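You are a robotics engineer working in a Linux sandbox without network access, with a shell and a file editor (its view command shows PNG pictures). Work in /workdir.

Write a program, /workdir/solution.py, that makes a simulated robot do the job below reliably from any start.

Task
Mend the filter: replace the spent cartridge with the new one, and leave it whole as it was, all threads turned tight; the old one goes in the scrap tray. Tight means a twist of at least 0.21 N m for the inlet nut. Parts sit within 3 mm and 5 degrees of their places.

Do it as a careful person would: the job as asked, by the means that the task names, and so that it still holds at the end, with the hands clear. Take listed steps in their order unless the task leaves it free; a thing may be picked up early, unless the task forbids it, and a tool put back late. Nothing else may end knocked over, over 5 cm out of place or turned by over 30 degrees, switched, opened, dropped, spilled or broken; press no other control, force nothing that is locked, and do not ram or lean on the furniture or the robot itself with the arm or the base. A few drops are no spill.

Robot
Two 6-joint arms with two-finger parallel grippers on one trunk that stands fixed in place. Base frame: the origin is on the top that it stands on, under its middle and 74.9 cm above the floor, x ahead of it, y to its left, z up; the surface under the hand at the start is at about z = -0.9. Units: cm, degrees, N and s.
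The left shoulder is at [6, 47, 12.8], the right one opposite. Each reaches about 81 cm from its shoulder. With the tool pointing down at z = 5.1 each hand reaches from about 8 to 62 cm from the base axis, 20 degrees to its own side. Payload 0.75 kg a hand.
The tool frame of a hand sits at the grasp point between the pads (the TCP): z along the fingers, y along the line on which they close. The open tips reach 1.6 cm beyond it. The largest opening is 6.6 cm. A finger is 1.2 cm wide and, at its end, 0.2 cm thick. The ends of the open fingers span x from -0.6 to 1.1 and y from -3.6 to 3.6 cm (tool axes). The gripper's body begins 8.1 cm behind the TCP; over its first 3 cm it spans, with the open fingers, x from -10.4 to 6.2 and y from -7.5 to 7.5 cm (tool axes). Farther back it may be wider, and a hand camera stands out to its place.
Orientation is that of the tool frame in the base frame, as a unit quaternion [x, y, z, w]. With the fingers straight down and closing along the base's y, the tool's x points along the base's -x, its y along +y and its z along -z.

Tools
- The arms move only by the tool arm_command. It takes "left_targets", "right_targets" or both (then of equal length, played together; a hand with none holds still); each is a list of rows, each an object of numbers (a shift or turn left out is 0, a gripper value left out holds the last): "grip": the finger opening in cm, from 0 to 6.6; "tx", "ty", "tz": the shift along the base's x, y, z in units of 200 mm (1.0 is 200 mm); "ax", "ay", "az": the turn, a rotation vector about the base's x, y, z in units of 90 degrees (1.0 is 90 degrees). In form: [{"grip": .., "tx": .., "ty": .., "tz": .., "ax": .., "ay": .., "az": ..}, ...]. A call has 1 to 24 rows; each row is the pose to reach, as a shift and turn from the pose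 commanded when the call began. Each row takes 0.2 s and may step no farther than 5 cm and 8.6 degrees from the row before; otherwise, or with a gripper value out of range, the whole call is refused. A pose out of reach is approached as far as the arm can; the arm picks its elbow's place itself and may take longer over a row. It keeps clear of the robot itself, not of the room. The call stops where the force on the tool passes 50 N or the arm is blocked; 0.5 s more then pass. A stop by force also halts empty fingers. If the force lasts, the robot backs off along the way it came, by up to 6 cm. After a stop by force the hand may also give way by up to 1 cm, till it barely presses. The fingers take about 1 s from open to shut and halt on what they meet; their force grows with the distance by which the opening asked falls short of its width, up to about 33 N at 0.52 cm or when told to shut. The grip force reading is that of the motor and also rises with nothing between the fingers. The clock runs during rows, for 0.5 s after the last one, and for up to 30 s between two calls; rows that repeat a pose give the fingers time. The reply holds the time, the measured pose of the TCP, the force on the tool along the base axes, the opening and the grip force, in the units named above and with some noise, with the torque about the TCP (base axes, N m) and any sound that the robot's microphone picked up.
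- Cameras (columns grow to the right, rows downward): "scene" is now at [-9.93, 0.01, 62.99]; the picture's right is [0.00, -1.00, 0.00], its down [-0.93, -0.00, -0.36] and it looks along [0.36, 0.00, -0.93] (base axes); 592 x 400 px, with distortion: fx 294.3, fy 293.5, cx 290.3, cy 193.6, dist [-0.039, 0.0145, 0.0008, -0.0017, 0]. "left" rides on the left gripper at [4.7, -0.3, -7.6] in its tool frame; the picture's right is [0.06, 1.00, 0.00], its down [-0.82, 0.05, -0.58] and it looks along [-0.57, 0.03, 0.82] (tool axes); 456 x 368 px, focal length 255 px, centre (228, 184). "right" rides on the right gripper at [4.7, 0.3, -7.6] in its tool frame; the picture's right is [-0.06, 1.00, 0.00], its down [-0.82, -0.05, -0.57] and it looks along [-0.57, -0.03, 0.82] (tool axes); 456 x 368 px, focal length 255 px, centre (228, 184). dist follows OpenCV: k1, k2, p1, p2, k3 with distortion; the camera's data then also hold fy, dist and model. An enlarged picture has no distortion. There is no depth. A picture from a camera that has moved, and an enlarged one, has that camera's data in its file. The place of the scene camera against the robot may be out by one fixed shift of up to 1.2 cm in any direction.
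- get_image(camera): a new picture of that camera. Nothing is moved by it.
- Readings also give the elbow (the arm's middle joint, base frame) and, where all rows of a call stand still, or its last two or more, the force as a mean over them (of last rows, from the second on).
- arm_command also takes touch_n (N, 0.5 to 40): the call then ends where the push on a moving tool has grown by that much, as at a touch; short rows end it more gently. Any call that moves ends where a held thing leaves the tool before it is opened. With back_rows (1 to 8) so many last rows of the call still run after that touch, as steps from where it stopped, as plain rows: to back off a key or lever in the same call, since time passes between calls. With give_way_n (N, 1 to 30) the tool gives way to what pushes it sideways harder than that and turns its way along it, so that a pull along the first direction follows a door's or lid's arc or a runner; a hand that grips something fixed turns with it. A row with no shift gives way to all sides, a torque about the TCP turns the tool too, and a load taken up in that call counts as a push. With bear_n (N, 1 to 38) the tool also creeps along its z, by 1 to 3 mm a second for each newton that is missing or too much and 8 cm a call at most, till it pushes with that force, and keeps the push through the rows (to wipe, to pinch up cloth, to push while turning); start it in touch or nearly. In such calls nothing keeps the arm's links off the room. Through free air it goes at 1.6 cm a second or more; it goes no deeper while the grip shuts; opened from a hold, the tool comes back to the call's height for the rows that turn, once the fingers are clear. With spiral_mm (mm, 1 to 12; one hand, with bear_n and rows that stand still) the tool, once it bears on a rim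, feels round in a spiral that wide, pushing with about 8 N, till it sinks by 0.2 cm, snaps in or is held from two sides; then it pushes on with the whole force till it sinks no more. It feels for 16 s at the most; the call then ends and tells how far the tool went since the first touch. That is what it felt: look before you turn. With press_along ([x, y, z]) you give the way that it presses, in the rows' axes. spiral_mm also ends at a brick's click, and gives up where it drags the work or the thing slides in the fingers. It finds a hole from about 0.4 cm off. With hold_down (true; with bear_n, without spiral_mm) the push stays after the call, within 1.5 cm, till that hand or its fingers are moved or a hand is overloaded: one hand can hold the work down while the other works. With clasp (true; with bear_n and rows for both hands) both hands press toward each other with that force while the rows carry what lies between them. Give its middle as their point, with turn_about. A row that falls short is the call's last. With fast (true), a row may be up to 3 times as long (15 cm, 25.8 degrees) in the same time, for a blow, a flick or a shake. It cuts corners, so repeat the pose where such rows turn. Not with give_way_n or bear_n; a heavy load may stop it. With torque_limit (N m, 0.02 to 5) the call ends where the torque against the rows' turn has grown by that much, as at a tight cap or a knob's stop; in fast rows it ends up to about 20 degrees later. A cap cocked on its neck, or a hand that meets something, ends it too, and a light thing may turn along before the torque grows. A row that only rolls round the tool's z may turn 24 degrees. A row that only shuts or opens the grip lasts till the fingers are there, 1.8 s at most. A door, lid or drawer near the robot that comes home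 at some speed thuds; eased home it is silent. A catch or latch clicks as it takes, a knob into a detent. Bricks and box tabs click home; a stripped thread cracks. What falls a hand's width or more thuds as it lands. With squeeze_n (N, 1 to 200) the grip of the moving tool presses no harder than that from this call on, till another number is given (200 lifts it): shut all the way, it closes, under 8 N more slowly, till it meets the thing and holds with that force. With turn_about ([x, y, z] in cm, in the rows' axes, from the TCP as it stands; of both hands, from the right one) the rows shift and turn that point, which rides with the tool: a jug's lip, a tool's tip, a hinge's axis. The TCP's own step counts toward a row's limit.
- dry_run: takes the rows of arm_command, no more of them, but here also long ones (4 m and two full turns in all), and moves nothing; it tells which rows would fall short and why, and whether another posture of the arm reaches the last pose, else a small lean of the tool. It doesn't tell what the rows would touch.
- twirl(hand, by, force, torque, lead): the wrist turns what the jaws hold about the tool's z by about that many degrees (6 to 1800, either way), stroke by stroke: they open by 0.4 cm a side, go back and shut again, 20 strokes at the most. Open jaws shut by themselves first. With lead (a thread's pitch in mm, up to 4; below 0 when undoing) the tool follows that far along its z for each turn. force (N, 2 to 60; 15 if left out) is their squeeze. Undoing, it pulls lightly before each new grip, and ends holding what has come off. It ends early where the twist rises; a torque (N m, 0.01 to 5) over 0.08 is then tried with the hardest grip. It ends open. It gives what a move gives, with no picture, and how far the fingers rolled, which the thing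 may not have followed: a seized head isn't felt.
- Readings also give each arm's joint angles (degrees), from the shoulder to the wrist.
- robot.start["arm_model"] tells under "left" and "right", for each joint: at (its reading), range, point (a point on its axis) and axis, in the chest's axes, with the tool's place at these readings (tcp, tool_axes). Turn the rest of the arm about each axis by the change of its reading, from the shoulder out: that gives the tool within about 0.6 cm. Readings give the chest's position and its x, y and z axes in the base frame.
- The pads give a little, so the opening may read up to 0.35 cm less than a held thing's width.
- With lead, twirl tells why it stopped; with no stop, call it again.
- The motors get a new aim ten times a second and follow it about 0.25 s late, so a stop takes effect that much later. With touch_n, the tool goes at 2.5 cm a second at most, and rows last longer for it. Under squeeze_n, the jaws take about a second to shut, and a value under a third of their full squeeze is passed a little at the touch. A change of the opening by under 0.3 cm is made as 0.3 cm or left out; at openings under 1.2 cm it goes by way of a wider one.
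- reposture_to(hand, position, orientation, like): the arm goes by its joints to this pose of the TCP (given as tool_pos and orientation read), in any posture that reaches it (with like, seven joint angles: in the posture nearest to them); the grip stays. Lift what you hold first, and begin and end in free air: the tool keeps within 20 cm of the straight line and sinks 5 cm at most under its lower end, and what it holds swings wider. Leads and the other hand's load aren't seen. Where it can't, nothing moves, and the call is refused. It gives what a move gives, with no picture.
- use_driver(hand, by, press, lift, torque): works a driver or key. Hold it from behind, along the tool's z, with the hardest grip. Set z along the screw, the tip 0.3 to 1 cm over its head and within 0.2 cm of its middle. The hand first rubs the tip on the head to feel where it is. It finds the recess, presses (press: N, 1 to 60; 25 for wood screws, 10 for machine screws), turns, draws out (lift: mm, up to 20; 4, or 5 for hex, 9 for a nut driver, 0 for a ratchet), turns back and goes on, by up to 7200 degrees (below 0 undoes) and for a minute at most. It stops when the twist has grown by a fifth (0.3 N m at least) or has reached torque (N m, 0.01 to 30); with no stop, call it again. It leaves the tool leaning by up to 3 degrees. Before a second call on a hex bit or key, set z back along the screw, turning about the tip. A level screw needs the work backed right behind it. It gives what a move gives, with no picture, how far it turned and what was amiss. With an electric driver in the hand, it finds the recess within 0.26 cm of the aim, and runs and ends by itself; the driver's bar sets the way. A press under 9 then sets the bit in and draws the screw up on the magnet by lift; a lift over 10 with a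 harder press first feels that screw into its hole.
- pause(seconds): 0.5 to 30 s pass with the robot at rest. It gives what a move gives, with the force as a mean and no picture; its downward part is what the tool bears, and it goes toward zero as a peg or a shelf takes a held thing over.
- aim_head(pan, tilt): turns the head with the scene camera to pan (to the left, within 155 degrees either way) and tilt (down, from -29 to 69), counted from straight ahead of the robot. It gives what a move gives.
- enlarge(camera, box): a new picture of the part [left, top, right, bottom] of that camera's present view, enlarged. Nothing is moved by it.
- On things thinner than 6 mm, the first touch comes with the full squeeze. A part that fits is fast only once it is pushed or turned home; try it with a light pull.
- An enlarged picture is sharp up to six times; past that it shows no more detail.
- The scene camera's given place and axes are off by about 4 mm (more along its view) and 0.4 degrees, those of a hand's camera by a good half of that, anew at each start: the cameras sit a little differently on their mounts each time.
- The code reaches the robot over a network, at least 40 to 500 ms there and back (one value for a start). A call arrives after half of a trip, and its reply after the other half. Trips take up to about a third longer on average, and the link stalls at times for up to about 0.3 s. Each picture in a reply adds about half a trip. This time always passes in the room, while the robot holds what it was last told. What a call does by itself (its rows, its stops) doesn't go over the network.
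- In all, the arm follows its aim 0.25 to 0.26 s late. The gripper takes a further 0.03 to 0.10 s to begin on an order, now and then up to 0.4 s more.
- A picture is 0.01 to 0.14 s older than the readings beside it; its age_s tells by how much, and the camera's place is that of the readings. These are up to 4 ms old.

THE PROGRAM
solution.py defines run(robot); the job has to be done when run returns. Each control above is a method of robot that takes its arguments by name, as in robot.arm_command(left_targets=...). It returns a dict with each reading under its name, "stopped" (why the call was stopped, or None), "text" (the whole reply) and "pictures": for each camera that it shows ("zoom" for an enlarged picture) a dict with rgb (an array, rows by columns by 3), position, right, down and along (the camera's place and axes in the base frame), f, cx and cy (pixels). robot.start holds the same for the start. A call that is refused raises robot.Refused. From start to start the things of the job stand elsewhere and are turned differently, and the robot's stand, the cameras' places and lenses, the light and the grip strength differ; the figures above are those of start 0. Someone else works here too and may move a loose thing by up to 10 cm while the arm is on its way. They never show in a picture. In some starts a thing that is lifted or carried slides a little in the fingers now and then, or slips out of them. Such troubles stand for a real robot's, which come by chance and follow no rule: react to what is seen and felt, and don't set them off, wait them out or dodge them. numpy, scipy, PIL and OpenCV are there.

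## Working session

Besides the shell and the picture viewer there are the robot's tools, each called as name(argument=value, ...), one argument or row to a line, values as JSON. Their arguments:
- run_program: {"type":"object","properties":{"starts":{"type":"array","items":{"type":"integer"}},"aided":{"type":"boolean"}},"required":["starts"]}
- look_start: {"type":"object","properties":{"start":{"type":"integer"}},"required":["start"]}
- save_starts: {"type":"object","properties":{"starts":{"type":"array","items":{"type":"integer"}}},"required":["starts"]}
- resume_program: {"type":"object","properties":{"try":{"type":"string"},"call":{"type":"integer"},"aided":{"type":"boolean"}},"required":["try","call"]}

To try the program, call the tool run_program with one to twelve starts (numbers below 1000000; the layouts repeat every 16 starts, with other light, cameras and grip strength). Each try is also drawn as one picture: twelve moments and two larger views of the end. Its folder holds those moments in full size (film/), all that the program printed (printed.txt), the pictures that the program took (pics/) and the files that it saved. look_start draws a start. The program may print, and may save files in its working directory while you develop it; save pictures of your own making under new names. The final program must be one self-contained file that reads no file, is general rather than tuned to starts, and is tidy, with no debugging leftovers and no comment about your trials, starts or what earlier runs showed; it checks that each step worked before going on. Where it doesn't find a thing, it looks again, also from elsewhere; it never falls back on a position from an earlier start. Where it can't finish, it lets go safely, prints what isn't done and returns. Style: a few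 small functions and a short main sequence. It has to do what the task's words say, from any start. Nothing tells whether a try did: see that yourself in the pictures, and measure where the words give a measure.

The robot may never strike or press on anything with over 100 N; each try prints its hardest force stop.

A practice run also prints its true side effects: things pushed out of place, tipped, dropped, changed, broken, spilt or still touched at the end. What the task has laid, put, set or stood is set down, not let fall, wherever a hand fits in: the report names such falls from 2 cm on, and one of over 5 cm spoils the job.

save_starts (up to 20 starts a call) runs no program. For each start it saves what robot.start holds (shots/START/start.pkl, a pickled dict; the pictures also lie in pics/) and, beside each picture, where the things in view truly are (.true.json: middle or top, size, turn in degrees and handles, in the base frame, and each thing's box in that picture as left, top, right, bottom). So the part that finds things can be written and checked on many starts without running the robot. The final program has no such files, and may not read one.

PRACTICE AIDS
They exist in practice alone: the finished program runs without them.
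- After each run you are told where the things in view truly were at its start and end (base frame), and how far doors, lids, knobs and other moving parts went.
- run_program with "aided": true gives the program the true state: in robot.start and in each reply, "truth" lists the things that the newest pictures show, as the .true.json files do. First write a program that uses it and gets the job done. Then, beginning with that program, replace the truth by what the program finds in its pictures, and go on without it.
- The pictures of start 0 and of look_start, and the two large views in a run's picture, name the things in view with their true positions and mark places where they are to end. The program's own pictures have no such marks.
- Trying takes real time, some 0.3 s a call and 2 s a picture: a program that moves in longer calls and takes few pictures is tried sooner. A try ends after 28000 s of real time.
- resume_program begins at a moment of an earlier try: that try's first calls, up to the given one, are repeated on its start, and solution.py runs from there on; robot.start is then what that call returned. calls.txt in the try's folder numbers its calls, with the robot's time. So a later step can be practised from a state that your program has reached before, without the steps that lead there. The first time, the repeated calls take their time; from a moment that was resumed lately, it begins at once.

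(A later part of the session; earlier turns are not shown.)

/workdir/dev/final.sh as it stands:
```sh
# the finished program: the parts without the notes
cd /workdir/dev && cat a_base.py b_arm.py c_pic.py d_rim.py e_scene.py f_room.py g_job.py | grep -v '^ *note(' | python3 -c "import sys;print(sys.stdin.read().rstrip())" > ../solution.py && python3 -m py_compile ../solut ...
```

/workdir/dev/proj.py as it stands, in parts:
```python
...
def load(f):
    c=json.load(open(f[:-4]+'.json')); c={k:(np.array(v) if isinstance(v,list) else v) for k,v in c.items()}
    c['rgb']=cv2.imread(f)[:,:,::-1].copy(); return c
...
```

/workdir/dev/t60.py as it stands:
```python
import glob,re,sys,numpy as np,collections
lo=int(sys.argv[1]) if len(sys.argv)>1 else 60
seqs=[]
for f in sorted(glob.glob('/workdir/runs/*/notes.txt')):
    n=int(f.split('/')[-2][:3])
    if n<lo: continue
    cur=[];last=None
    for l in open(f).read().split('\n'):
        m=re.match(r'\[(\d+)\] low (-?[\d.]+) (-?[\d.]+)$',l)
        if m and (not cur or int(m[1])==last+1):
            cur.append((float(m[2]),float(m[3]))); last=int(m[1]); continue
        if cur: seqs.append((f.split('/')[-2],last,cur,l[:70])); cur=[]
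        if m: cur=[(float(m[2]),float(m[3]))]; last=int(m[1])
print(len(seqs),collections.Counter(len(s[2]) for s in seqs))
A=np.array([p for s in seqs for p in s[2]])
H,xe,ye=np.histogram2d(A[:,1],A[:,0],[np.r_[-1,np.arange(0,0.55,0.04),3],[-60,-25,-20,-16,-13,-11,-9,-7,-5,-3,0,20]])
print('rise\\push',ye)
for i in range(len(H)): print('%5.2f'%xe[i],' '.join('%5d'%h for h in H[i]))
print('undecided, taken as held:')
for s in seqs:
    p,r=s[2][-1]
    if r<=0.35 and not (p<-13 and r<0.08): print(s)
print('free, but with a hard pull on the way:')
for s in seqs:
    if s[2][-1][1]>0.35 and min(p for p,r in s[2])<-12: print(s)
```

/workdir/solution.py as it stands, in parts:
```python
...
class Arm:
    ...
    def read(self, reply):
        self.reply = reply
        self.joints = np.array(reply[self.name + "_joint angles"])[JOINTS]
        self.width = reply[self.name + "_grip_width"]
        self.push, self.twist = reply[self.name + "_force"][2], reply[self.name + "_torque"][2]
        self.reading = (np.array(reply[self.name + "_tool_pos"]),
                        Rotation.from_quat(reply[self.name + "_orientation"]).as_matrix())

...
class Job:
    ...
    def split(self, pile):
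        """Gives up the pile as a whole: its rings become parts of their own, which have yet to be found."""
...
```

run_program(
  starts=[9004,268,172,277,265,323,442,445,588,597,601,604],
  aided=true,
)

```text
start 9004: the program ran to its end; ended at 1358 s after 815 calls; force stops 0; side effects: none; picture: runs/109_start9004/film.png
truly, at the start (base frame, cm): new cartridge middle [-4.9, -14.2, 0.9], turned 50.0 degrees; filter housing middle [5.1, 9.0, 7.7], turned -93.0 degrees; inlet nut middle [5.1, 9.0, 13.5], turned -93.0 degrees; scrap top [0.4, -25.8, -0.5], turned -93.0 degrees; leaflet middle [24.5, 9.2, 12.8], turned -102.0 degrees; scrap tray middle [0.4, -25.8, 0.8], turned -93.0 degrees
truly, at the end (base frame, cm): filter housing middle [5.1, 8.9, 7.7], turned -98.0 degrees; inlet nut middle [5.1, 9.0, 13.5], turned -70.0 degrees; spent cartridge middle [0.7, -25.3, 1.3], turned -124.0 degrees; scrap top [0.4, -25.7, -0.5], turned -93.0 degrees; leaflet middle [24.5, 9.2, 12.8], turned -102.0 degrees
The filter is mended.

start 268: the program ran to its end; ended at 1522 s after 826 calls; force stops 0; side effects: none; picture: runs/109_start268/film.png
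truly, at the start (base frame, cm): new cartridge middle [-4.9, -14.2, 0.9], turned 50.0 degrees; filter housing middle [5.1, 9.0, 7.7], turned -93.0 degrees; inlet nut middle [5.1, 9.0, 13.5], turned -93.0 degrees; scrap top [0.4, -25.8, -0.5], turned -93.0 degrees; leaflet middle [24.5, 9.2, 12.8], turned -102.0 degrees; scrap tray middle [0.4, -25.8, 0.8], turned -93.0 degrees
truly, at the end (base frame, cm): filter housing middle [5.2, 8.9, 7.7], turned -95.0 degrees; inlet nut middle [5.1, 9.0, 13.5], turned -51.0 degrees; spent cartridge middle [0.7, -25.6, 1.3], turned -123.0 degrees; scrap top [0.4, -25.8, -0.5], turned -93.0 degrees; leaflet middle [24.5, 9.2, 12.8], turned -102.0 degrees
The filter is mended.

start 172: the program ran to its end; ended at 1246 s after 755 calls; force stops 0; side effects: none; picture: runs/109_start172/film.png
truly, at the start (base frame, cm): new cartridge middle [-4.9, -14.2, 0.9], turned 50.0 degrees; filter housing middle [5.1, 9.0, 7.7], turned -93.0 degrees; inlet nut middle [5.1, 9.0, 13.5], turned -93.0 degrees; scrap top [0.4, -25.8, -0.5], turned -93.0 degrees; leaflet middle [24.5, 9.2, 12.8], turned -102.0 degrees; scrap tray middle [0.4, -25.8, 0.8], turned -93.0 degrees
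truly, at the end (base frame, cm): filter housing middle [5.2, 9.0, 7.7], turned -93.0 degrees; inlet nut middle [5.1, 9.0, 13.5], turned -72.0 degrees; spent cartridge middle [0.8, -25.9, 1.3], turned -124.0 degrees; scrap top [0.4, -25.8, -0.5], turned -93.0 degrees; leaflet middle [24.5, 9.2, 12.8], turned -102.0 degrees
The filter is mended.

start 277: the program ran to its end; ended at 1149 s after 582 calls; force stops 0; side effects: none; picture: runs/109_start277/film.png
truly, at the start (base frame, cm): new cartridge middle [27.8, 7.3, 0.9], turned -83.0 degrees; filter housing middle [19.8, 11.9, 7.6], turned -93.0 degrees; inlet nut middle [19.8, 11.9, 13.7], turned 64.0 degrees; scrap top [15.2, -22.9, -0.6], turned -93.0 degrees; leaflet middle [43.9, -2.3, 11.5], turned -89.0 degrees; scrap tray middle [15.2, -22.9, 0.7], turned -93.0 degrees
truly, at the end (base frame, cm): new cartridge middle [19.8, 12.0, 5.8], turned -106.0 degrees; filter housing middle [19.8, 11.9, 7.6], turned -94.0 degrees; inlet nut middle [19.8, 11.9, 13.5], turned -50.0 degrees; spent cartridge middle [14.7, -22.7, 1.3], turned -142.0 degrees; scrap top [15.2, -22.9, -0.6], turned -93.0 degrees; scrap tray middle [15.2, -22.9, 0.7], turned -93.0 degrees
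The filter is mended.

start 265: the program ran to its end; ended at 1029 s after 662 calls; force stops 0; side effects: none; picture: runs/109_start265/film.png
truly, at the start (base frame, cm): new cartridge middle [5.6, -9.0, 0.9], turned -131.0 degrees; filter housing middle [8.6, 4.4, 7.5], turned -93.0 degrees; inlet nut middle [8.6, 4.4, 13.3], turned 14.0 degrees; scrap top [1.7, -23.3, -0.5], turned -102.0 degrees; leaflet middle [24.5, -1.5, 11.6], turned -100.0 degrees; scrap tray middle [1.7, -23.3, 0.7], turned -102.0 degrees
truly, at the end (base frame, cm): filter housing middle [8.6, 4.4, 7.5], turned -92.0 degrees; inlet nut middle [8.6, 4.4, 13.2], turned -57.0 degrees; spent cartridge middle [1.3, -22.5, 1.3], turned -33.0 degrees; scrap top [1.7, -23.3, -0.5], turned -102.0 degrees
The filter is mended.

start 323: the program ran to its end; ended at 1204 s after 598 calls; force stops 0; side effects: none; picture: runs/109_start323/film.png
truly, at the start (base frame, cm): new cartridge middle [16.7, -8.2, 1.0], turned 142.0 degrees; filter housing middle [14.4, 8.7, 7.7], turned -99.0 degrees; inlet nut middle [14.4, 8.7, 13.5], turned 56.0 degrees; scrap top [5.8, -25.4, -0.5], turned -99.0 degrees; leaflet middle [44.2, 17.0, 11.6], turned -104.0 degrees; scrap tray middle [5.8, -25.4, 0.8], turned -99.0 degrees
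truly, at the end (base frame, cm): filter housing middle [14.4, 8.6, 7.7], turned -100.0 degrees; inlet nut middle [14.4, 8.7, 13.4], turned 109.0 degrees; spent cartridge middle [6.0, -25.2, 1.3], turned -135.0 degrees; scrap top [5.8, -25.3, -0.5], turned -99.0 degrees; leaflet middle [44.2, 17.0, 11.6], turned -104.0 degrees; scrap tray middle [5.8, -25.3, 0.8], turned -99.0 degrees
The filter is mended.

start 442: the program ran to its end; ended at 926 s after 586 calls; force stops 0; side effects: none; picture: runs/109_start442/film.png
truly, at the start (base frame, cm): new cartridge middle [11.0, 4.1, 1.1], turned 127.0 degrees; filter housing middle [20.3, 10.6, 7.7], turned -96.0 degrees; inlet nut middle [20.3, 10.6, 13.4], turned 51.0 degrees; scrap top [7.6, -17.1, -0.2], turned 76.0 degrees; leaflet middle [39.9, -4.1, 12.5], turned -98.0 degrees; scrap tray middle [7.6, -17.1, 1.1], turned 76.0 degrees
truly, at the end (base frame, cm): filter housing middle [20.3, 10.5, 7.7], turned -95.0 degrees; inlet nut middle [20.3, 10.6, 13.3], turned -28.0 degrees; spent cartridge middle [7.7, -17.4, 1.5], turned -116.0 degrees; scrap top [7.6, -17.1, -0.2], turned 76.0 degrees
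The filter is mended.

start 445: the program ran to its end; ended at 931 s after 546 calls; force stops 0; side effects: none; picture: runs/109_start445/film.png
truly, at the start (base frame, cm): new cartridge middle [21.3, -5.0, 1.2], turned -69.0 degrees; filter housing middle [13.2, 5.4, 7.8], turned -102.0 degrees; inlet nut middle [13.2, 5.4, 13.5], turned -5.0 degrees; scrap top [2.9, -28.1, -0.1], turned -102.0 degrees; leaflet middle [45.1, -2.5, 12.3], turned -102.0 degrees; scrap tray middle [2.9, -28.1, 1.2], turned -102.0 degrees
truly, at the end (base frame, cm): filter housing middle [13.2, 5.5, 7.8], turned -105.0 degrees; inlet nut middle [13.2, 5.4, 13.5], turned -13.0 degrees; spent cartridge middle [2.7, -28.2, 1.6], turned -114.0 degrees; scrap top [2.9, -28.1, -0.1], turned -102.0 degrees; scrap tray middle [2.9, -28.1, 1.2], turned -102.0 degrees
The filter is mended.

start 588: the program ran to its end; ended at 1807 s after 1094 calls; force stops 0; side effects: none; picture: runs/109_start588/film.png
truly, at the start (base frame, cm): new cartridge middle [-4.9, -14.2, 0.9], turned 50.0 degrees; filter housing middle [5.1, 9.0, 7.7], turned -93.0 degrees; inlet nut middle [5.1, 9.0, 13.5], turned -93.0 degrees; scrap top [0.4, -25.8, -0.5], turned -93.0 degrees; leaflet middle [24.5, 9.2, 12.8], turned -102.0 degrees; scrap tray middle [0.4, -25.8, 0.8], turned -93.0 degrees
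truly, at the end (base frame, cm): filter housing middle [5.2, 9.0, 7.7], turned -97.0 degrees; inlet nut middle [5.1, 9.0, 13.5], turned -64.0 degrees; spent cartridge middle [0.4, -25.8, 1.3], turned -33.0 degrees; scrap top [0.4, -25.8, -0.5], turned -93.0 degrees; leaflet middle [24.5, 9.2, 12.8], turned -102.0 degrees
The filter is mended.

start 597: the program ran to its end; ended at 1009 s after 636 calls; force stops 0; side effects: none; picture: runs/109_start597/film.png
truly, at the start (base frame, cm): new cartridge middle [27.8, 7.3, 0.9], turned -83.0 degrees; filter housing middle [19.8, 11.9, 7.6], turned -93.0 degrees; inlet nut middle [19.8, 11.9, 13.7], turned 64.0 degrees; scrap top [15.2, -22.9, -0.6], turned -93.0 degrees; leaflet middle [43.9, -2.3, 11.5], turned -89.0 degrees; scrap tray middle [15.2, -22.9, 0.7], turned -93.0 degrees
truly, at the end (base frame, cm): new cartridge middle [19.7, 12.0, 5.8], turned -107.0 degrees; filter housing middle [19.8, 11.9, 7.6], turned -97.0 degrees; inlet nut middle [19.8, 11.9, 13.5], turned -48.0 degrees; spent cartridge middle [14.3, -23.5, 1.3], turned -55.0 degrees; scrap top [15.2, -22.7, -0.6], turned -93.0 degrees; scrap tray middle [15.2, -22.7, 0.7], turned -93.0 degrees
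The filter is mended.

start 601: the program ran to its end; ended at 1012 s after 667 calls; force stops 0; side effects: none; picture: runs/109_start601/film.png
truly, at the start (base frame, cm): new cartridge middle [5.6, -9.0, 0.9], turned -131.0 degrees; filter housing middle [8.6, 4.4, 7.5], turned -93.0 degrees; inlet nut middle [8.6, 4.4, 13.3], turned 14.0 degrees; scrap top [1.7, -23.3, -0.5], turned -102.0 degrees; leaflet middle [24.5, -1.5, 11.6], turned -100.0 degrees; scrap tray middle [1.7, -23.3, 0.7], turned -102.0 degrees
truly, at the end (base frame, cm): filter housing middle [8.6, 4.4, 7.5], turned -92.0 degrees; inlet nut middle [8.6, 4.4, 13.2], turned -58.0 degrees; spent cartridge middle [1.2, -22.1, 1.3], turned -34.0 degrees; scrap top [1.7, -23.3, -0.5], turned -102.0 degrees
The filter is mended.

start 604: the program ran to its end; ended at 1402 s after 860 calls; force stops 0; side effects: none; picture: runs/109_start604/film.png
truly, at the start (base frame, cm): new cartridge middle [-4.9, -14.2, 0.9], turned 50.0 degrees; filter housing middle [5.1, 9.0, 7.7], turned -93.0 degrees; inlet nut middle [5.1, 9.0, 13.5], turned -93.0 degrees; scrap top [0.4, -25.8, -0.5], turned -93.0 degrees; leaflet middle [24.5, 9.2, 12.8], turned -102.0 degrees; scrap tray middle [0.4, -25.8, 0.8], turned -93.0 degrees
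truly, at the end (base frame, cm): filter housing middle [5.2, 8.9, 7.7], turned -96.0 degrees; inlet nut middle [5.1, 9.0, 13.5], turned -67.0 degrees; spent cartridge middle [0.3, -25.7, 1.3], turned -123.0 degrees; scrap top [0.4, -25.8, -0.5], turned -93.0 degrees; leaflet middle [24.5, 9.2, 12.8], turned -102.0 degrees
The filter is mended.
```

```bash
cd /workdir; cp dev/final_v7.py solution.py; python3 dev/t60.py 109 | cut -c1-200; grep -c "NOT ENGAGED" runs/109_*/notes.txt | tr '\n' ' '; grep "MISSED\|SOUND\|STOPPED.*force" runs/109_*/notes.txt | cut -c1-170; grep -h "tight" runs/109_*/notes.txt | cut -c1-150; grep "sweep" runs/109_*/notes.txt | cut -c1-120
```

```text
143 Counter({2: 92, 1: 28, 3: 21, 4: 2})
rise\push [-60 -25 -20 -16 -13 -11  -9  -7  -5  -3   0  20]
-1.00     0     2     3     4     4     1     3     0     1     1     1
 0.00     1    31    41    46    29    23    25    14    12     4     0
 0.04     0     1     1     0     0     0     0     2     0     0     0
 0.08     0     1     0     0     0     0     0     0     2     0     1
 0.12     0     1     0     0     0     0     0     0     0     0     0
 0.16     0     0     0     0     0     0     0     1     6     1     0
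 0.20     0     0     0     0     0     0     0     1     2     0     0
 0.24     0     0     0     0     0     0     0     1     1     0     0
 0.28     1     0     0     0     0     0     0     1     1     0     0
 0.32     0     0     0     0     0     0     0     0     0     1     0
 0.36     0     0     0     0     0     0     0     2     0     0     0
 0.40     0     0     0     0     0     0     0     2     0     2     0
 0.44     0     0     0     0     0     0     0     1     0     0     0
 0.48     0     0     0     0     0     0     0     1     0     0     0
 0.52     0     0     0     0     0     0     0     0     2     1     0
undecided, taken as held:
('109_start445', 114, [(-4.8, 0.18), (-2.0, 0.35)], '[116] in hand inlet nut [ 0.11 -0.07 -0.17] [-1.54 -0.35  0.02] 1.17 2')
('109_start588', 146, [(-11.9, -0.0), (-20.9, 0.11), (-21.3, 0.12), (-26.1, 0.29)], '[150] look inlet nut [ 4.66  8.77 15.03] [-0.05 -0.06 -0.05] 1.22')
free, but with a hard pull on the way:
runs/109_start172/notes.txt:0 runs/109_start265/notes.txt:0 runs/109_start268/notes.txt:0 runs/109_start277/notes.txt:0 runs/109_start323/notes.txt:0 runs/109_start442/notes.txt:0 runs/109_start445/notes.txt:0 runs/109_start588/notes.txt:0 runs/109_start597/notes.txt:0 runs/109_start601/notes.txt:0 runs/109_start604/notes.txt:0 runs/109_start9004/notes.txt:0 runs/109_start172/notes.txt:[348] MISSED the new cartridge is not where it was
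runs/109_start588/notes.txt:[727] MISSED the housing does not go down to its place
[746] tight [0.43 0.62]
[653] tight [0.37 0.34 0.29 0.23 0.15 0.32 0.45]
[817] tight [0.31 0.4  0.51]
[573] tight [0.54]
[589] tight [0.37 0.3  0.33 0.45]
[577] tight [0.38 0.49]
[537] tight [0.31 0.28 0.35 0.55]
[1085] tight [0.42 0.33 0.28 0.26 0.1  0.18 0.28 0.35 0.43 0.54]
[627] tight [0.47]
[658] tight [0.35 0.29 0.27 0.21 0.14 0.22 0.33 0.44 0.55]
[851] tight [0.63]
[806] tight [0.42 0.59]
runs/109_start172/notes.txt:[45] sweep -10.00 150.00 4.45 2.75
runs/109_start172/notes.txt:[544] sweep -10.00 150.00 4.51 2.77
runs/109_start265/notes.txt:[42] sweep -40.00 150.00 4.45 3.92
runs/109_start265/notes.txt:[494] sweep -40.00 150.00 4.59 4.02
runs/109_start268/notes.txt:[45] sweep -10.00 150.00 4.02 2.45
runs/109_start268/notes.txt:[586] sweep -10.00 150.00 3.94 2.31
runs/109_start277/notes.txt:[44] sweep -150.00 150.00 11.79 11.01
runs/109_start277/notes.txt:[439] sweep -150.00 150.00 14.33 12.88
runs/109_start323/notes.txt:[44] sweep -150.00 150.00 11.87 11.07
runs/109_start323/notes.txt:[458] sweep -150.00 150.00 11.83 11.00
runs/109_start442/notes.txt:[45] sweep -150.00 150.00 12.37 11.59
runs/109_start442/notes.txt:[433] sweep -150.00 150.00 12.69 11.59
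runs/109_start445/notes.txt:[44] sweep -150.00 150.00 8.64 8.07
runs/109_start445/notes.txt:[439] sweep -150.00 150.00 8.42 8.00
runs/109_start588/notes.txt:[44] sweep -10.00 150.00 4.00 2.41
runs/109_start588/notes.txt:[833] sweep -10.00 150.00 3.95 2.27
runs/109_start597/notes.txt:[45] sweep -150.00 150.00 11.89 11.11
runs/109_start597/notes.txt:[508] sweep -150.00 150.00 14.40 12.57
runs/109_start601/notes.txt:[43] sweep -40.00 150.00 4.42 3.75
runs/109_start601/notes.txt:[505] sweep -40.00 150.00 4.43 3.67
runs/109_start604/notes.txt:[43] sweep -10.00 150.00 4.15 2.52
runs/109_start604/notes.txt:[607] sweep -10.00 150.00 3.96 2.33
runs/109_start9004/notes.txt:[45] sweep -10.00 150.00 4.15 2.52
runs/109_start9004/notes.txt:[577] sweep -10.00 150.00 4.07 2.45
```

```bash
cd /workdir; grep "calibrate" -A1 runs/109_start588/notes.txt | cut -c1-200; grep -v "\] low\|spot\|view" runs/109_start588/notes.txt | sed -n '/plan new cartridge/,/plan inlet nut/p' | cut -c1-170 | head -120
```

```text
[38] calibrate left [ 0.01  0.39  0.21  3.48 -1.   -1.12  0.23 -0.16  0.03  0.21  0.14  0.09  4.64  8.73 14.58  1.03] 
    [0.78 0.49 0.57 1.55 1.03 0.49 0.42 1.23 0.68 1.22 0.8  0.71]
--
[373] calibrate right [ 0.36  0.35  0.49 -1.23  0.59 -3.35  0.05 -0.    0.1  -0.09 -0.06 -0.07  4.7   8.86  7.54  1.03] 
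    [1.23 0.83 0.85 0.52 0.22 1.17 0.48 0.2  0.45 0.19 0.14 1.23]
[413] plan new cartridge [60.36 47.39 17.06] right [ -5.49 -14.54   1.51   0.     0.     0.  ] [-16.   -10.     1.51   0.     0.     0.  ] False
[413] route [-4.14  4.41 -4.  ] [12.28 -9.7   8.84] 2.67 2.37 2.67
[415] look new cartridge [ -5.35 -14.34   2.51] [0.14 0.2  0.1 ] 1.34
[417] grasp new cartridge [ 0.09  0.06  0.01 -0.09 -0.03  0.13] 4.20 4.33
[419] in hand new cartridge [ 0.12 -0.1  -0.07] [ 0.58 -0.32  0.01] 1.18 4.20
[422] in hand new cartridge [-0.03  0.03 -0.02] [0.12 0.01 0.  ] 1.19 4.20
[428] down new cartridge [-0.14  0.02  0.21 -0.1   0.62 -0.12]
[432] look new cartridge [-16.15  -9.96   2.55] [-0.01  0.03 -0.07] 1.28
[432] route [14.   -9.22  7.86] [-6.17  6.04 -3.49] 2.67 1.90 2.67
[440] plan new cartridge [18.4   5.44 15.04] left [-16.15  -9.96   1.65  30.    24.     0.  ] [  4.64   8.73   6.41 -15.    24.     0.  ] True
[440] route [-9.57 -8.71 -3.71] [-1.  14.   3.3] 2.76 -2.79 2.76
[443] look new cartridge [-16.61  -9.63   2.42] [-0.46  0.33 -0.13] 1.34
[446] grasp new cartridge [-0.04 -0.09 -0.21 -0.12 -0.07 -0.04] 4.15 4.33
[448] in hand new cartridge [-0.18 -0.02 -0.24] [ 0.24  0.78 -0.1 ] 1.00 4.15
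[449] route [1.66 9.41 3.7 ] [-14.    -2.46  -4.  ] 2.78 -4.20 2.43
[452] in hand new cartridge [ 0.05 -0.01  0.07] [-0.09 -0.02  0.04] 1.01 4.15
[496] thread new cartridge [ -0.07  -0.05 -10.74   0.58   0.52   0.33] -1.10
[500] look new cartridge [4.62 8.72 7.36] [ 0.04  0.03 -0.06] 0.82
[501] seated new cartridge [-0.02 -0.01  0.05]
[508] plan pile of rings [8.55 0.1 ] left [10.   25.95  1.02  0.    0.    0.  ] [ 4.64  8.73  9.53 15.    0.    0.  ] True
[508] route [ 0.06 -0.82 -1.  ] [ 5.46  4.54 11.09] 2.67 1.63 2.67
[510] look pile of rings [ 9.99 25.95  2.81] [-0.01 -0.   -0.01] 1.59
[513] grasp pile of rings [-0.02  0.02 -0.12  0.08  0.02  0.27] 4.07 4.33
[515] in hand pile of rings [ 0.01 -0.05 -0.09] [0.36 0.15 0.  ] 1.42 4.07
[518] in hand pile of rings [ 0.   -0.01  0.01] [ 0.47 -0.3   0.  ] 1.41 4.07
[547] thread pile of rings [-0.03  0.02 -7.07  0.17  0.28  0.08] -1.10
[551] look pile of rings [ 4.64  8.79 11.37] [ 0.03  0.03 -0.07] 1.18
[552] seated pile of rings [-0.    0.06  0.04]
[558] plan housing [8.3  0.06] left [-9.96 15.88  6.54  0.    0.    0.  ] [ 4.64  8.73 10.3  15.    0.    0.  ] True
[558] route [-8.66 -8.   -3.49] [9.86 6.69 5.76] 2.52 1.57 2.52
[560] look housing [-9.94 15.9   8.23] [ 0.02  0.02 -0.01] 1.37
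[562] grasp housing [-0.04  0.08 -0.14  0.03 -0.4  -0.13] 5.14 5.22
[564] in hand housing [ 0.   -0.01  0.01] [0.5  1.03 0.02] 1.37 5.14
[565] route [2.46 0.59 3.  ] [-6.05  3.52 -2.83] 2.66 1.27 2.66
[567] in hand housing [-0.    0.01 -0.07] [-0.24 -0.39 -0.01] 1.28 5.14
[599] thread housing [-0.01 -0.17 -8.43  0.28  0.71  0.08] 1.03
[605] thread housing [-0.04 -0.01 -0.6   0.33  0.31 -0.04] 1.03
[606] in hand housing [-0.03 -0.05  0.01] [-2.02 -0.35  0.01] 1.17 5.14
[611] thread housing [ 0.   -0.09 -0.59  0.4  -0.04  0.02] 1.04
[617] thread housing [ 0.1  -0.02 -0.61  0.29  0.44  0.22] 1.01
[624] thread housing [-0.07  0.05 -0.71 -0.1   0.72 -0.34] 0.91
[630] thread housing [ 0.01 -0.09 -0.59  0.34  0.29  0.04] 1.04
[631] in hand housing [-0.06 -0.01  0.02] [-0.81 -0.09  0.03] 1.28 5.13
[637] thread housing [ 0.07 -0.02 -0.67  0.14  0.36  0.11] 0.95
[643] thread housing [-0.05 -0.11 -0.61  0.06  0.51  0.12] 1.01
[649] thread housing [ 0.14  0.01 -0.61  0.21  0.51  0.29] 1.01
[655] thread housing [-0.11  0.04 -0.62 -0.02  0.26  0.17] 1.00
[656] in hand housing [-0.02 -0.01 -0.07] [-0.78 -0.01  0.04] 1.21 5.13
[663] thread housing [ 0.02 -0.03 -0.61 -0.18  0.86  0.21] 1.06
[669] thread housing [ 0.06 -0.03 -0.6   0.09  0.63  0.12] 1.07
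[676] thread housing [-0.12 -0.07 -0.6   0.17  0.45  0.09] 1.07
[682] thread housing [ 0.09 -0.07 -0.61 -0.12  0.46  0.26] 1.07
[683] in hand housing [-0.18  0.03  0.11] [-2.02 -0.26  0.14] 1.12 5.13
[691] thread housing [ 0.03  0.11 -0.96 -0.14  0.21 -0.03] 0.60
[697] thread housing [-0.01 -0.17 -0.58  0.08 -0.11 -0.2 ] 0.98
[703] thread housing [ 0.11 -0.1  -0.58  0.05  0.7   0.04] 0.99
[710] thread housing [-0.1  -0.12 -0.6   0.11  0.59  0.1 ] 0.97
[711] in hand housing [-0.05 -0.01 -0.03] [-1.28  0.05  0.13] 1.07 5.12
[718] thread housing [-0.   -0.16 -0.61  0.38  0.2   0.01] 1.00
[725] thread housing [ 0.17  0.11 -0.62  0.02  0.53  0.19] 0.99
[727] MISSED the housing does not go down to its place
[728] route [10.6  14.    7.61] [-3.54 -2.76 -0.93] 1.00 1.00 1.00
[734] route [-10.23  -9.25  -4.  ] [9.79 4.64 6.4 ] 4.97 0.68 3.04
[737] in hand housing [-0.35  0.    0.28] [-2.75 -0.14  0.38] 1.28 5.12
[757] down housing [-0.05 -0.15  0.04  0.35  0.54  0.34]
[761] look housing [-9.97 16.03  8.16] [0.06 0.17 0.19] 1.39
[761] route [9.19 4.81 4.94] [-8.54 -8.8  -4.  ] 2.34 0.34 2.34
[765] plan housing [8.3  0.06] left [-9.97 16.03  6.46  0.    0.    0.  ] [ 4.64  8.73 10.3  15.    0.    0.  ] True
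[765] route [-5.8  -5.86 -3.36] [14.    6.9   7.25] 2.53 1.52 2.53
[767] look housing [-10.01  16.     8.1 ] [-0.04 -0.03 -0.06] 1.35
[769] grasp housing [-0.07  0.01  0.18 -0.24 -0.04 -0.05] 5.13 5.22
[771] in hand housing [ 0.03  0.04 -0.19] [0.53 0.83 0.01] 1.33 5.13
[772] route [2.46 0.59 3.  ] [-6.05  3.52 -2.83] 2.59 1.30 2.59
[774] in hand housing [ 0.01 -0.06 -0.03] [-0.07 -0.35 -0.01] 1.29 5.13
[783] thread housing [-0.05 -0.   -1.27  0.15  0.06  0.14] 8.20
[817] thread housing [-0.04  0.1  -9.1   0.09  0.49  0.21] -0.30
[821] look housing [ 4.68  8.77 12.  ] [ 0.08 -0.08 -0.15] 0.86
[821] seated housing [ 0.04  0.04 -0.  ]
[826] plan inlet nut [6.66 0.  ] left [-0.05 23.89  1.04  0.    0.    0.  ] [ 4.64  8.73 14.13  0.    0.    0.  ] True
```

```bash
cd /workdir; sh dev/final.sh; awk 'length>120' solution.py; cp solution.py dev/final_v8.py; mkdir -p dev/keep8; cp dev/[a-g]_*.py dev/keep8/; diff dev/final_v7.py dev/final_v8.py
```

```text
0
1389 ../solution.py
243c243
<         """Pulls up lightly; tells whether what the fingers hold came along."""
---
>         """Pulls up in small steps till what the fingers hold resists or comes along; tells whether it came."""
245c245
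<         for _ in range(4):
---
>         for number in range(10):
247c247,249
<             if self.push < -13 and self.height() < height + 0.08:
---
>             if self.height() > height + 0.35:
>                 return True
>             if self.push < -13 and (self.height() < height + 0.08 or number > 2):
249c251
<         return self.height() > height + 0.35
---
>         return False
```

run_program(
  starts=[10000,10001,10002,10003,10004,10005,10006,10007,10008,10009,10010,10011],
)

```text
start 10000: the program ran to its end; ended at 1198 s after 624 calls; force stops 0; side effects: none; picture: runs/110_start10000/film.png
truly, at the start (base frame, cm): new cartridge middle [9.6, -3.0, 0.9], turned 155.0 degrees; filter housing middle [9.9, 11.0, 7.5], turned -100.0 degrees; inlet nut middle [9.9, 11.0, 13.3], turned -94.0 degrees; scrap top [1.1, -23.0, -0.5], turned -100.0 degrees
truly, at the end (base frame, cm): filter housing middle [10.0, 11.0, 7.5], turned -100.0 degrees; inlet nut middle [9.9, 11.0, 13.2], turned 55.0 degrees; spent cartridge middle [1.0, -22.0, 1.3], turned -129.0 degrees; scrap top [1.2, -22.9, -0.5], turned -100.0 degrees
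The filter is mended.

start 10001: the program ran to its end; ended at 910 s after 569 calls; force stops 0; side effects: none; picture: runs/110_start10001/film.png
truly, at the start (base frame, cm): new cartridge middle [8.6, -9.6, 1.2], turned -152.0 degrees; filter housing middle [17.4, 9.0, 7.8], turned -94.0 degrees; inlet nut middle [17.4, 9.0, 13.7], turned 126.0 degrees; scrap top [12.1, -25.8, -0.2], turned -94.0 degrees; leaflet middle [44.8, 6.5, 13.4], turned -114.0 degrees; scrap tray middle [12.1, -25.8, 1.1], turned -94.0 degrees
truly, at the end (base frame, cm): filter housing middle [17.3, 9.0, 7.8], turned -94.0 degrees; inlet nut middle [17.4, 9.0, 13.4], turned -159.0 degrees; spent cartridge middle [11.7, -26.2, 1.6], turned -52.0 degrees; scrap top [12.1, -25.8, -0.2], turned -94.0 degrees; scrap tray middle [12.1, -25.8, 1.1], turned -94.0 degrees
The filter is mended.

start 10002: the program ran to its end; ended at 1059 s after 610 calls; force stops 0; side effects: none; picture: runs/110_start10002/film.png
truly, at the start (base frame, cm): new cartridge middle [9.3, -7.4, 1.3], turned -179.0 degrees; filter housing middle [12.4, 10.3, 8.2], turned -90.0 degrees; inlet nut middle [12.4, 10.3, 14.2], turned -90.0 degrees; scrap top [9.2, -24.6, -0.2], turned -90.0 degrees; leaflet middle [33.6, 14.0, 13.4], turned -75.0 degrees; scrap tray middle [9.2, -24.6, 1.2], turned -90.0 degrees
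truly, at the end (base frame, cm): filter housing middle [12.4, 10.4, 8.2], turned -90.0 degrees; inlet nut middle [12.4, 10.3, 14.2], turned 146.0 degrees; spent cartridge middle [8.6, -24.4, 1.7], turned -17.0 degrees; scrap top [9.2, -24.6, -0.2], turned -90.0 degrees; leaflet middle [33.6, 14.0, 13.4], turned -75.0 degrees; scrap tray middle [9.2, -24.6, 1.2], turned -90.0 degrees
The filter is mended.

start 10003: the program ran to its end; ended at 1071 s after 619 calls; force stops 0; side effects: none; picture: runs/110_start10003/film.png
truly, at the start (base frame, cm): new cartridge middle [16.7, -8.2, 1.0], turned 142.0 degrees; filter housing middle [14.4, 8.7, 7.7], turned -99.0 degrees; inlet nut middle [14.4, 8.7, 13.5], turned 56.0 degrees; scrap top [5.8, -25.3, -0.5], turned -99.0 degrees; leaflet middle [44.2, 17.1, 11.6], turned -104.0 degrees; scrap tray middle [5.8, -25.3, 0.8], turned -99.0 degrees
truly, at the end (base frame, cm): filter housing middle [14.4, 8.7, 7.7], turned -101.0 degrees; inlet nut middle [14.4, 8.7, 13.4], turned 112.0 degrees; spent cartridge middle [6.1, -25.4, 1.3], turned -136.0 degrees; scrap top [5.8, -25.3, -0.5], turned -99.0 degrees; leaflet middle [44.2, 17.1, 11.6], turned -104.0 degrees; scrap tray middle [5.8, -25.3, 0.8], turned -99.0 degrees
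The filter is mended.

start 10004: the program ran to its end; ended at 1256 s after 622 calls; force stops 0; side effects: none; picture: runs/110_start10004/film.png
truly, at the start (base frame, cm): new cartridge middle [8.3, -9.4, 1.8], turned 59.0 degrees; filter housing middle [10.7, 9.0, 8.7], turned -96.0 degrees; inlet nut middle [10.7, 9.0, 14.9], turned -139.0 degrees; scrap top [4.3, -25.5, 0.4], turned -96.0 degrees; leaflet middle [35.3, -0.8, 13.3], turned -84.0 degrees; scrap tray middle [4.3, -25.5, 1.8], turned -96.0 degrees
truly, at the end (base frame, cm): filter housing middle [10.7, 9.0, 8.7], turned -81.0 degrees; inlet nut middle [10.7, 9.0, 14.6], turned 123.0 degrees; spent cartridge middle [4.5, -24.9, 2.2], turned -132.0 degrees; scrap top [4.3, -25.5, 0.4], turned -96.0 degrees; scrap tray middle [4.3, -25.5, 1.8], turned -96.0 degrees
The filter is mended.

start 10005: the program ran to its end; ended at 1009 s after 635 calls; force stops 0; side effects: none; picture: runs/110_start10005/film.png
truly, at the start (base frame, cm): new cartridge middle [27.8, 7.3, 0.9], turned -83.0 degrees; filter housing middle [19.8, 11.9, 7.6], turned -93.0 degrees; inlet nut middle [19.8, 11.9, 13.7], turned 64.0 degrees; scrap top [15.2, -22.9, -0.6], turned -93.0 degrees; leaflet middle [43.9, -2.3, 11.5], turned -89.0 degrees; scrap tray middle [15.2, -22.9, 0.7], turned -93.0 degrees
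truly, at the end (base frame, cm): new cartridge middle [19.7, 11.9, 5.8], turned -106.0 degrees; filter housing middle [19.7, 11.9, 7.6], turned 2.0 degrees; inlet nut middle [19.8, 11.9, 13.5], turned -55.0 degrees; spent cartridge middle [14.2, -23.1, 1.3], turned -142.0 degrees; scrap top [15.1, -22.9, -0.6], turned -93.0 degrees; scrap tray middle [15.1, -22.9, 0.7], turned -93.0 degrees
The filter is mended.

start 10006: the program ran to its end; ended at 1081 s after 647 calls; force stops 0; side effects: none; picture: runs/110_start10006/film.png
truly, at the start (base frame, cm): new cartridge middle [12.8, -8.5, 1.2], turned -123.0 degrees; filter housing middle [12.6, 12.6, 8.2], turned -100.0 degrees; inlet nut middle [12.6, 12.6, 14.5], turned -37.0 degrees; scrap top [3.7, -21.4, -0.3], turned -100.0 degrees; leaflet middle [39.3, 14.1, 12.4], turned -118.0 degrees
truly, at the end (base frame, cm): filter housing middle [12.6, 12.6, 8.2], turned -115.0 degrees; inlet nut middle [12.6, 12.6, 14.2], turned -42.0 degrees; spent cartridge middle [3.8, -21.0, 1.6], turned -133.0 degrees; scrap top [3.7, -21.4, -0.3], turned -100.0 degrees; leaflet middle [39.3, 14.1, 12.4], turned -118.0 degrees; scrap tray middle [3.7, -21.4, 1.0], turned -100.0 degrees
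The filter is mended.

start 10007: the program ran to its end; ended at 1298 s after 709 calls; force stops 0; side effects: none; picture: runs/110_start10007/film.png
truly, at the start (base frame, cm): new cartridge middle [23.7, 7.1, 1.7], turned -136.0 degrees; filter housing middle [13.4, 8.3, 8.6], turned -78.0 degrees; inlet nut middle [13.4, 8.3, 14.6], turned 46.0 degrees; scrap top [22.2, -12.8, 0.3], turned -163.0 degrees; leaflet middle [45.1, 18.4, 13.7], turned -73.0 degrees; scrap tray middle [22.2, -12.8, 1.5], turned -163.0 degrees
truly, at the end (base frame, cm): filter housing middle [13.4, 8.4, 8.6], turned -79.0 degrees; inlet nut middle [13.4, 8.3, 14.5], turned 4.0 degrees; spent cartridge middle [21.6, -12.4, 2.1], turned -100.0 degrees; scrap top [22.2, -12.8, 0.3], turned -163.0 degrees; leaflet middle [45.1, 18.4, 13.7], turned -73.0 degrees; scrap tray middle [22.2, -12.8, 1.5], turned -163.0 degrees
The filter is mended.

start 10008: the program ran to its end; ended at 973 s after 608 calls; force stops 0; side effects: none; picture: runs/110_start10008/film.png
truly, at the start (base frame, cm): new cartridge middle [17.5, 6.9, 1.8], turned -60.0 degrees; filter housing middle [13.8, -11.4, 8.8], turned 100.0 degrees; inlet nut middle [13.8, -11.4, 14.8], turned 40.0 degrees; scrap top [10.4, 23.6, 0.4], turned 100.0 degrees; scrap tray middle [10.4, 23.6, 1.7], turned 100.0 degrees
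truly, at the end (base frame, cm): filter housing middle [13.8, -11.4, 8.8], turned 100.0 degrees; inlet nut middle [13.8, -11.4, 14.7], turned -74.0 degrees; spent cartridge middle [10.3, 23.2, 2.2], turned 59.0 degrees; scrap top [10.4, 23.6, 0.4], turned 100.0 degrees; scrap tray middle [10.4, 23.6, 1.7], turned 100.0 degrees
The filter is mended.

start 10009: the program ran to its end; ended at 1209 s after 753 calls; force stops 0; side effects: none; picture: runs/110_start10009/film.png
truly, at the start (base frame, cm): new cartridge middle [5.6, -9.0, 0.9], turned -131.0 degrees; filter housing middle [8.6, 4.4, 7.5], turned -93.0 degrees; inlet nut middle [8.6, 4.4, 13.3], turned 14.0 degrees; scrap top [1.7, -23.3, -0.5], turned -102.0 degrees; leaflet middle [24.5, -1.5, 11.6], turned -100.0 degrees; scrap tray middle [1.7, -23.3, 0.7], turned -102.0 degrees
truly, at the end (base frame, cm): filter housing middle [8.6, 4.5, 7.5], turned -86.0 degrees; inlet nut middle [8.6, 4.4, 13.2], turned -61.0 degrees; spent cartridge middle [1.4, -22.0, 1.3], turned -35.0 degrees; scrap top [1.7, -23.3, -0.5], turned -102.0 degrees
The filter is mended.

start 10010: the program ran to its end; ended at 1028 s after 562 calls; force stops 0; side effects: none; picture: runs/110_start10010/film.png
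truly, at the start (base frame, cm): new cartridge middle [11.0, 4.1, 1.1], turned 127.0 degrees; filter housing middle [20.3, 10.6, 7.7], turned -96.0 degrees; inlet nut middle [20.3, 10.6, 13.4], turned 51.0 degrees; scrap top [7.6, -17.1, -0.2], turned 76.0 degrees; leaflet middle [39.9, -4.1, 12.5], turned -98.0 degrees
truly, at the end (base frame, cm): filter housing middle [20.3, 10.6, 7.7], turned -95.0 degrees; inlet nut middle [20.3, 10.6, 13.3], turned -29.0 degrees; spent cartridge middle [7.8, -17.4, 1.5], turned -116.0 degrees; scrap top [7.6, -17.1, -0.2], turned 76.0 degrees
The filter is mended.

start 10011: the program ran to its end; ended at 976 s after 595 calls; force stops 0; side effects: none; picture: runs/110_start10011/film.png
truly, at the start (base frame, cm): new cartridge middle [15.0, -9.3, 1.2], turned 27.0 degrees; filter housing middle [11.9, 10.8, 7.9], turned -85.0 degrees; inlet nut middle [11.9, 10.8, 13.8], turned 128.0 degrees; scrap top [12.2, -24.3, -0.2], turned -85.0 degrees; leaflet middle [35.8, 9.7, 12.8], turned -75.0 degrees; scrap tray middle [12.2, -24.3, 1.1], turned -85.0 degrees
truly, at the end (base frame, cm): filter housing middle [12.0, 10.8, 7.9], turned -84.0 degrees; inlet nut middle [11.9, 10.8, 13.7], turned 166.0 degrees; spent cartridge middle [11.7, -24.4, 1.6], turned -152.0 degrees; scrap top [12.2, -24.3, -0.2], turned -85.0 degrees; scrap tray middle [12.2, -24.3, 1.1], turned -85.0 degrees; leaflet middle [35.8, 9.7, 12.8], turned -75.0 degrees
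The filter is mended.
```

```bash
cd /workdir; cmp solution.py dev/final_v8.py && echo "v8 in place"; cat > dev/t62.py <<'E'
import glob,pickle,re,collections
D=collections.defaultdict(list)
for f in sorted(glob.glob('/workdir/runs/*/notes.txt')):
    name=f.split('/')[-2]
    if int(name[:3])<45: continue
    t=re.findall(r'\] tight \[(.*?)\]',open(f).read())
    if not t: continue
    st,log=pickle.load(open(f[:-9]+'log.pkl','rb'))
    nut=[x for n,k,r in log for x in r.get('truth',[]) if x['name']=='inlet nut']
    if nut: D[int(name.split('start')[1])%16].append((int(nut[-1]['yaw']),name[:3]+'/'+name.split('start')[1],t[-1].split()[-1]))
for k in sorted(D): print(k,sorted(y for y,*_ in D[k]))
print(sorted(D[7]))
E
python3 dev/t62.py | cut -c1-900
```

```text
v8 in place
0 [-168, 49, 52, 52, 53, 53, 54, 55, 64, 96]
1 [-168, -167, -167, -166, -162, -160, -160, -160, -160, -160, -159]
2 [63, 74, 79, 142, 142, 143, 143, 143, 144, 144, 146, 146]
3 [5, 48, 53, 107, 109, 109, 110, 110, 111, 111, 111, 111, 111]
4 [-93, 102, 105, 105, 108, 108, 109, 112, 121, 122, 124, 125, 126]
5 [-114, -60, -57, -57, -50, -49, -48, -48, -48, -47, 126, 166]
6 [-44, -44, -44, -43, -42, -42, -41, -41, -21, 117, 137]
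7 [-156, -87, -34, -26, -8, -4, -3, -2, 0, 0, 2, 6, 9]
8 [-163, -160, -79, -79, -78, -75, -75, -74, -74, -73]
9 [-151, -124, -73, -69, -60, -58, -58, -57, -57, -56, -50]
10 [-132, -41, -41, -37, -36, -35, -34, -33, -28, -28, -15]
11 [-173, 157, 162, 162, 166, 167]
12 [-83, -78, -77, -72, -72, -70, -70, -70, -68, -68, -67, -67, -65, -64, -53, -51, 81]
13 [-23, -16, -15, -14, -13, -13, -13, -12, -12, -12, -11, 18, 72, 112]
14 [-159, -40, 83, 157, 169, 170, 171, 172, 176, 176, 177, 177]
15 [-144, -98, -70, -70, -69, -68, -67, -67, -66, -65, -63]
[(-156, '088/455', '0.54'), (-87, '061/263', '0.47'), (-34, '045/167', '0.49'), (-26, '101/535', '0.55'), (-8, '058/247', '0.52'), (-4, '066/295', '0.45'), (-3, '068/295', '0.48'), (-2, '063/279', '0.51'), (0, '045/151', '0.51'), (0, '055/215', '0.57'), (2, '067/311', '0.63'), (6, '071/327', '0.45'), (9, '054/199', '0.47')]
```

View /workdir/runs/110_start10007/film.png

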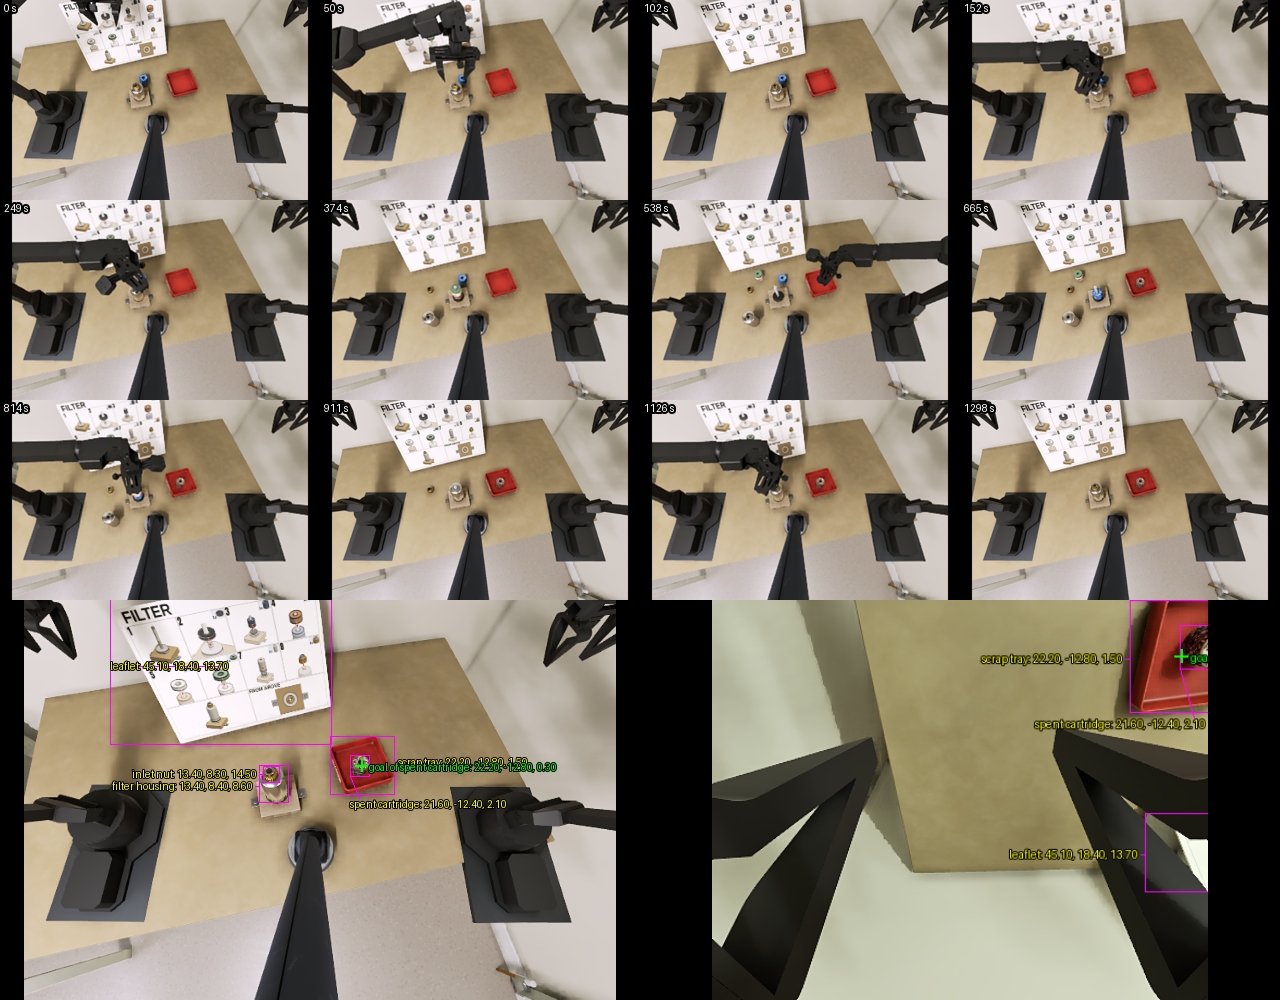

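```bash
cd /workdir; cmp solution.py dev/final_v8.py && echo "v8 in place"
```

```text
v8 in place
```

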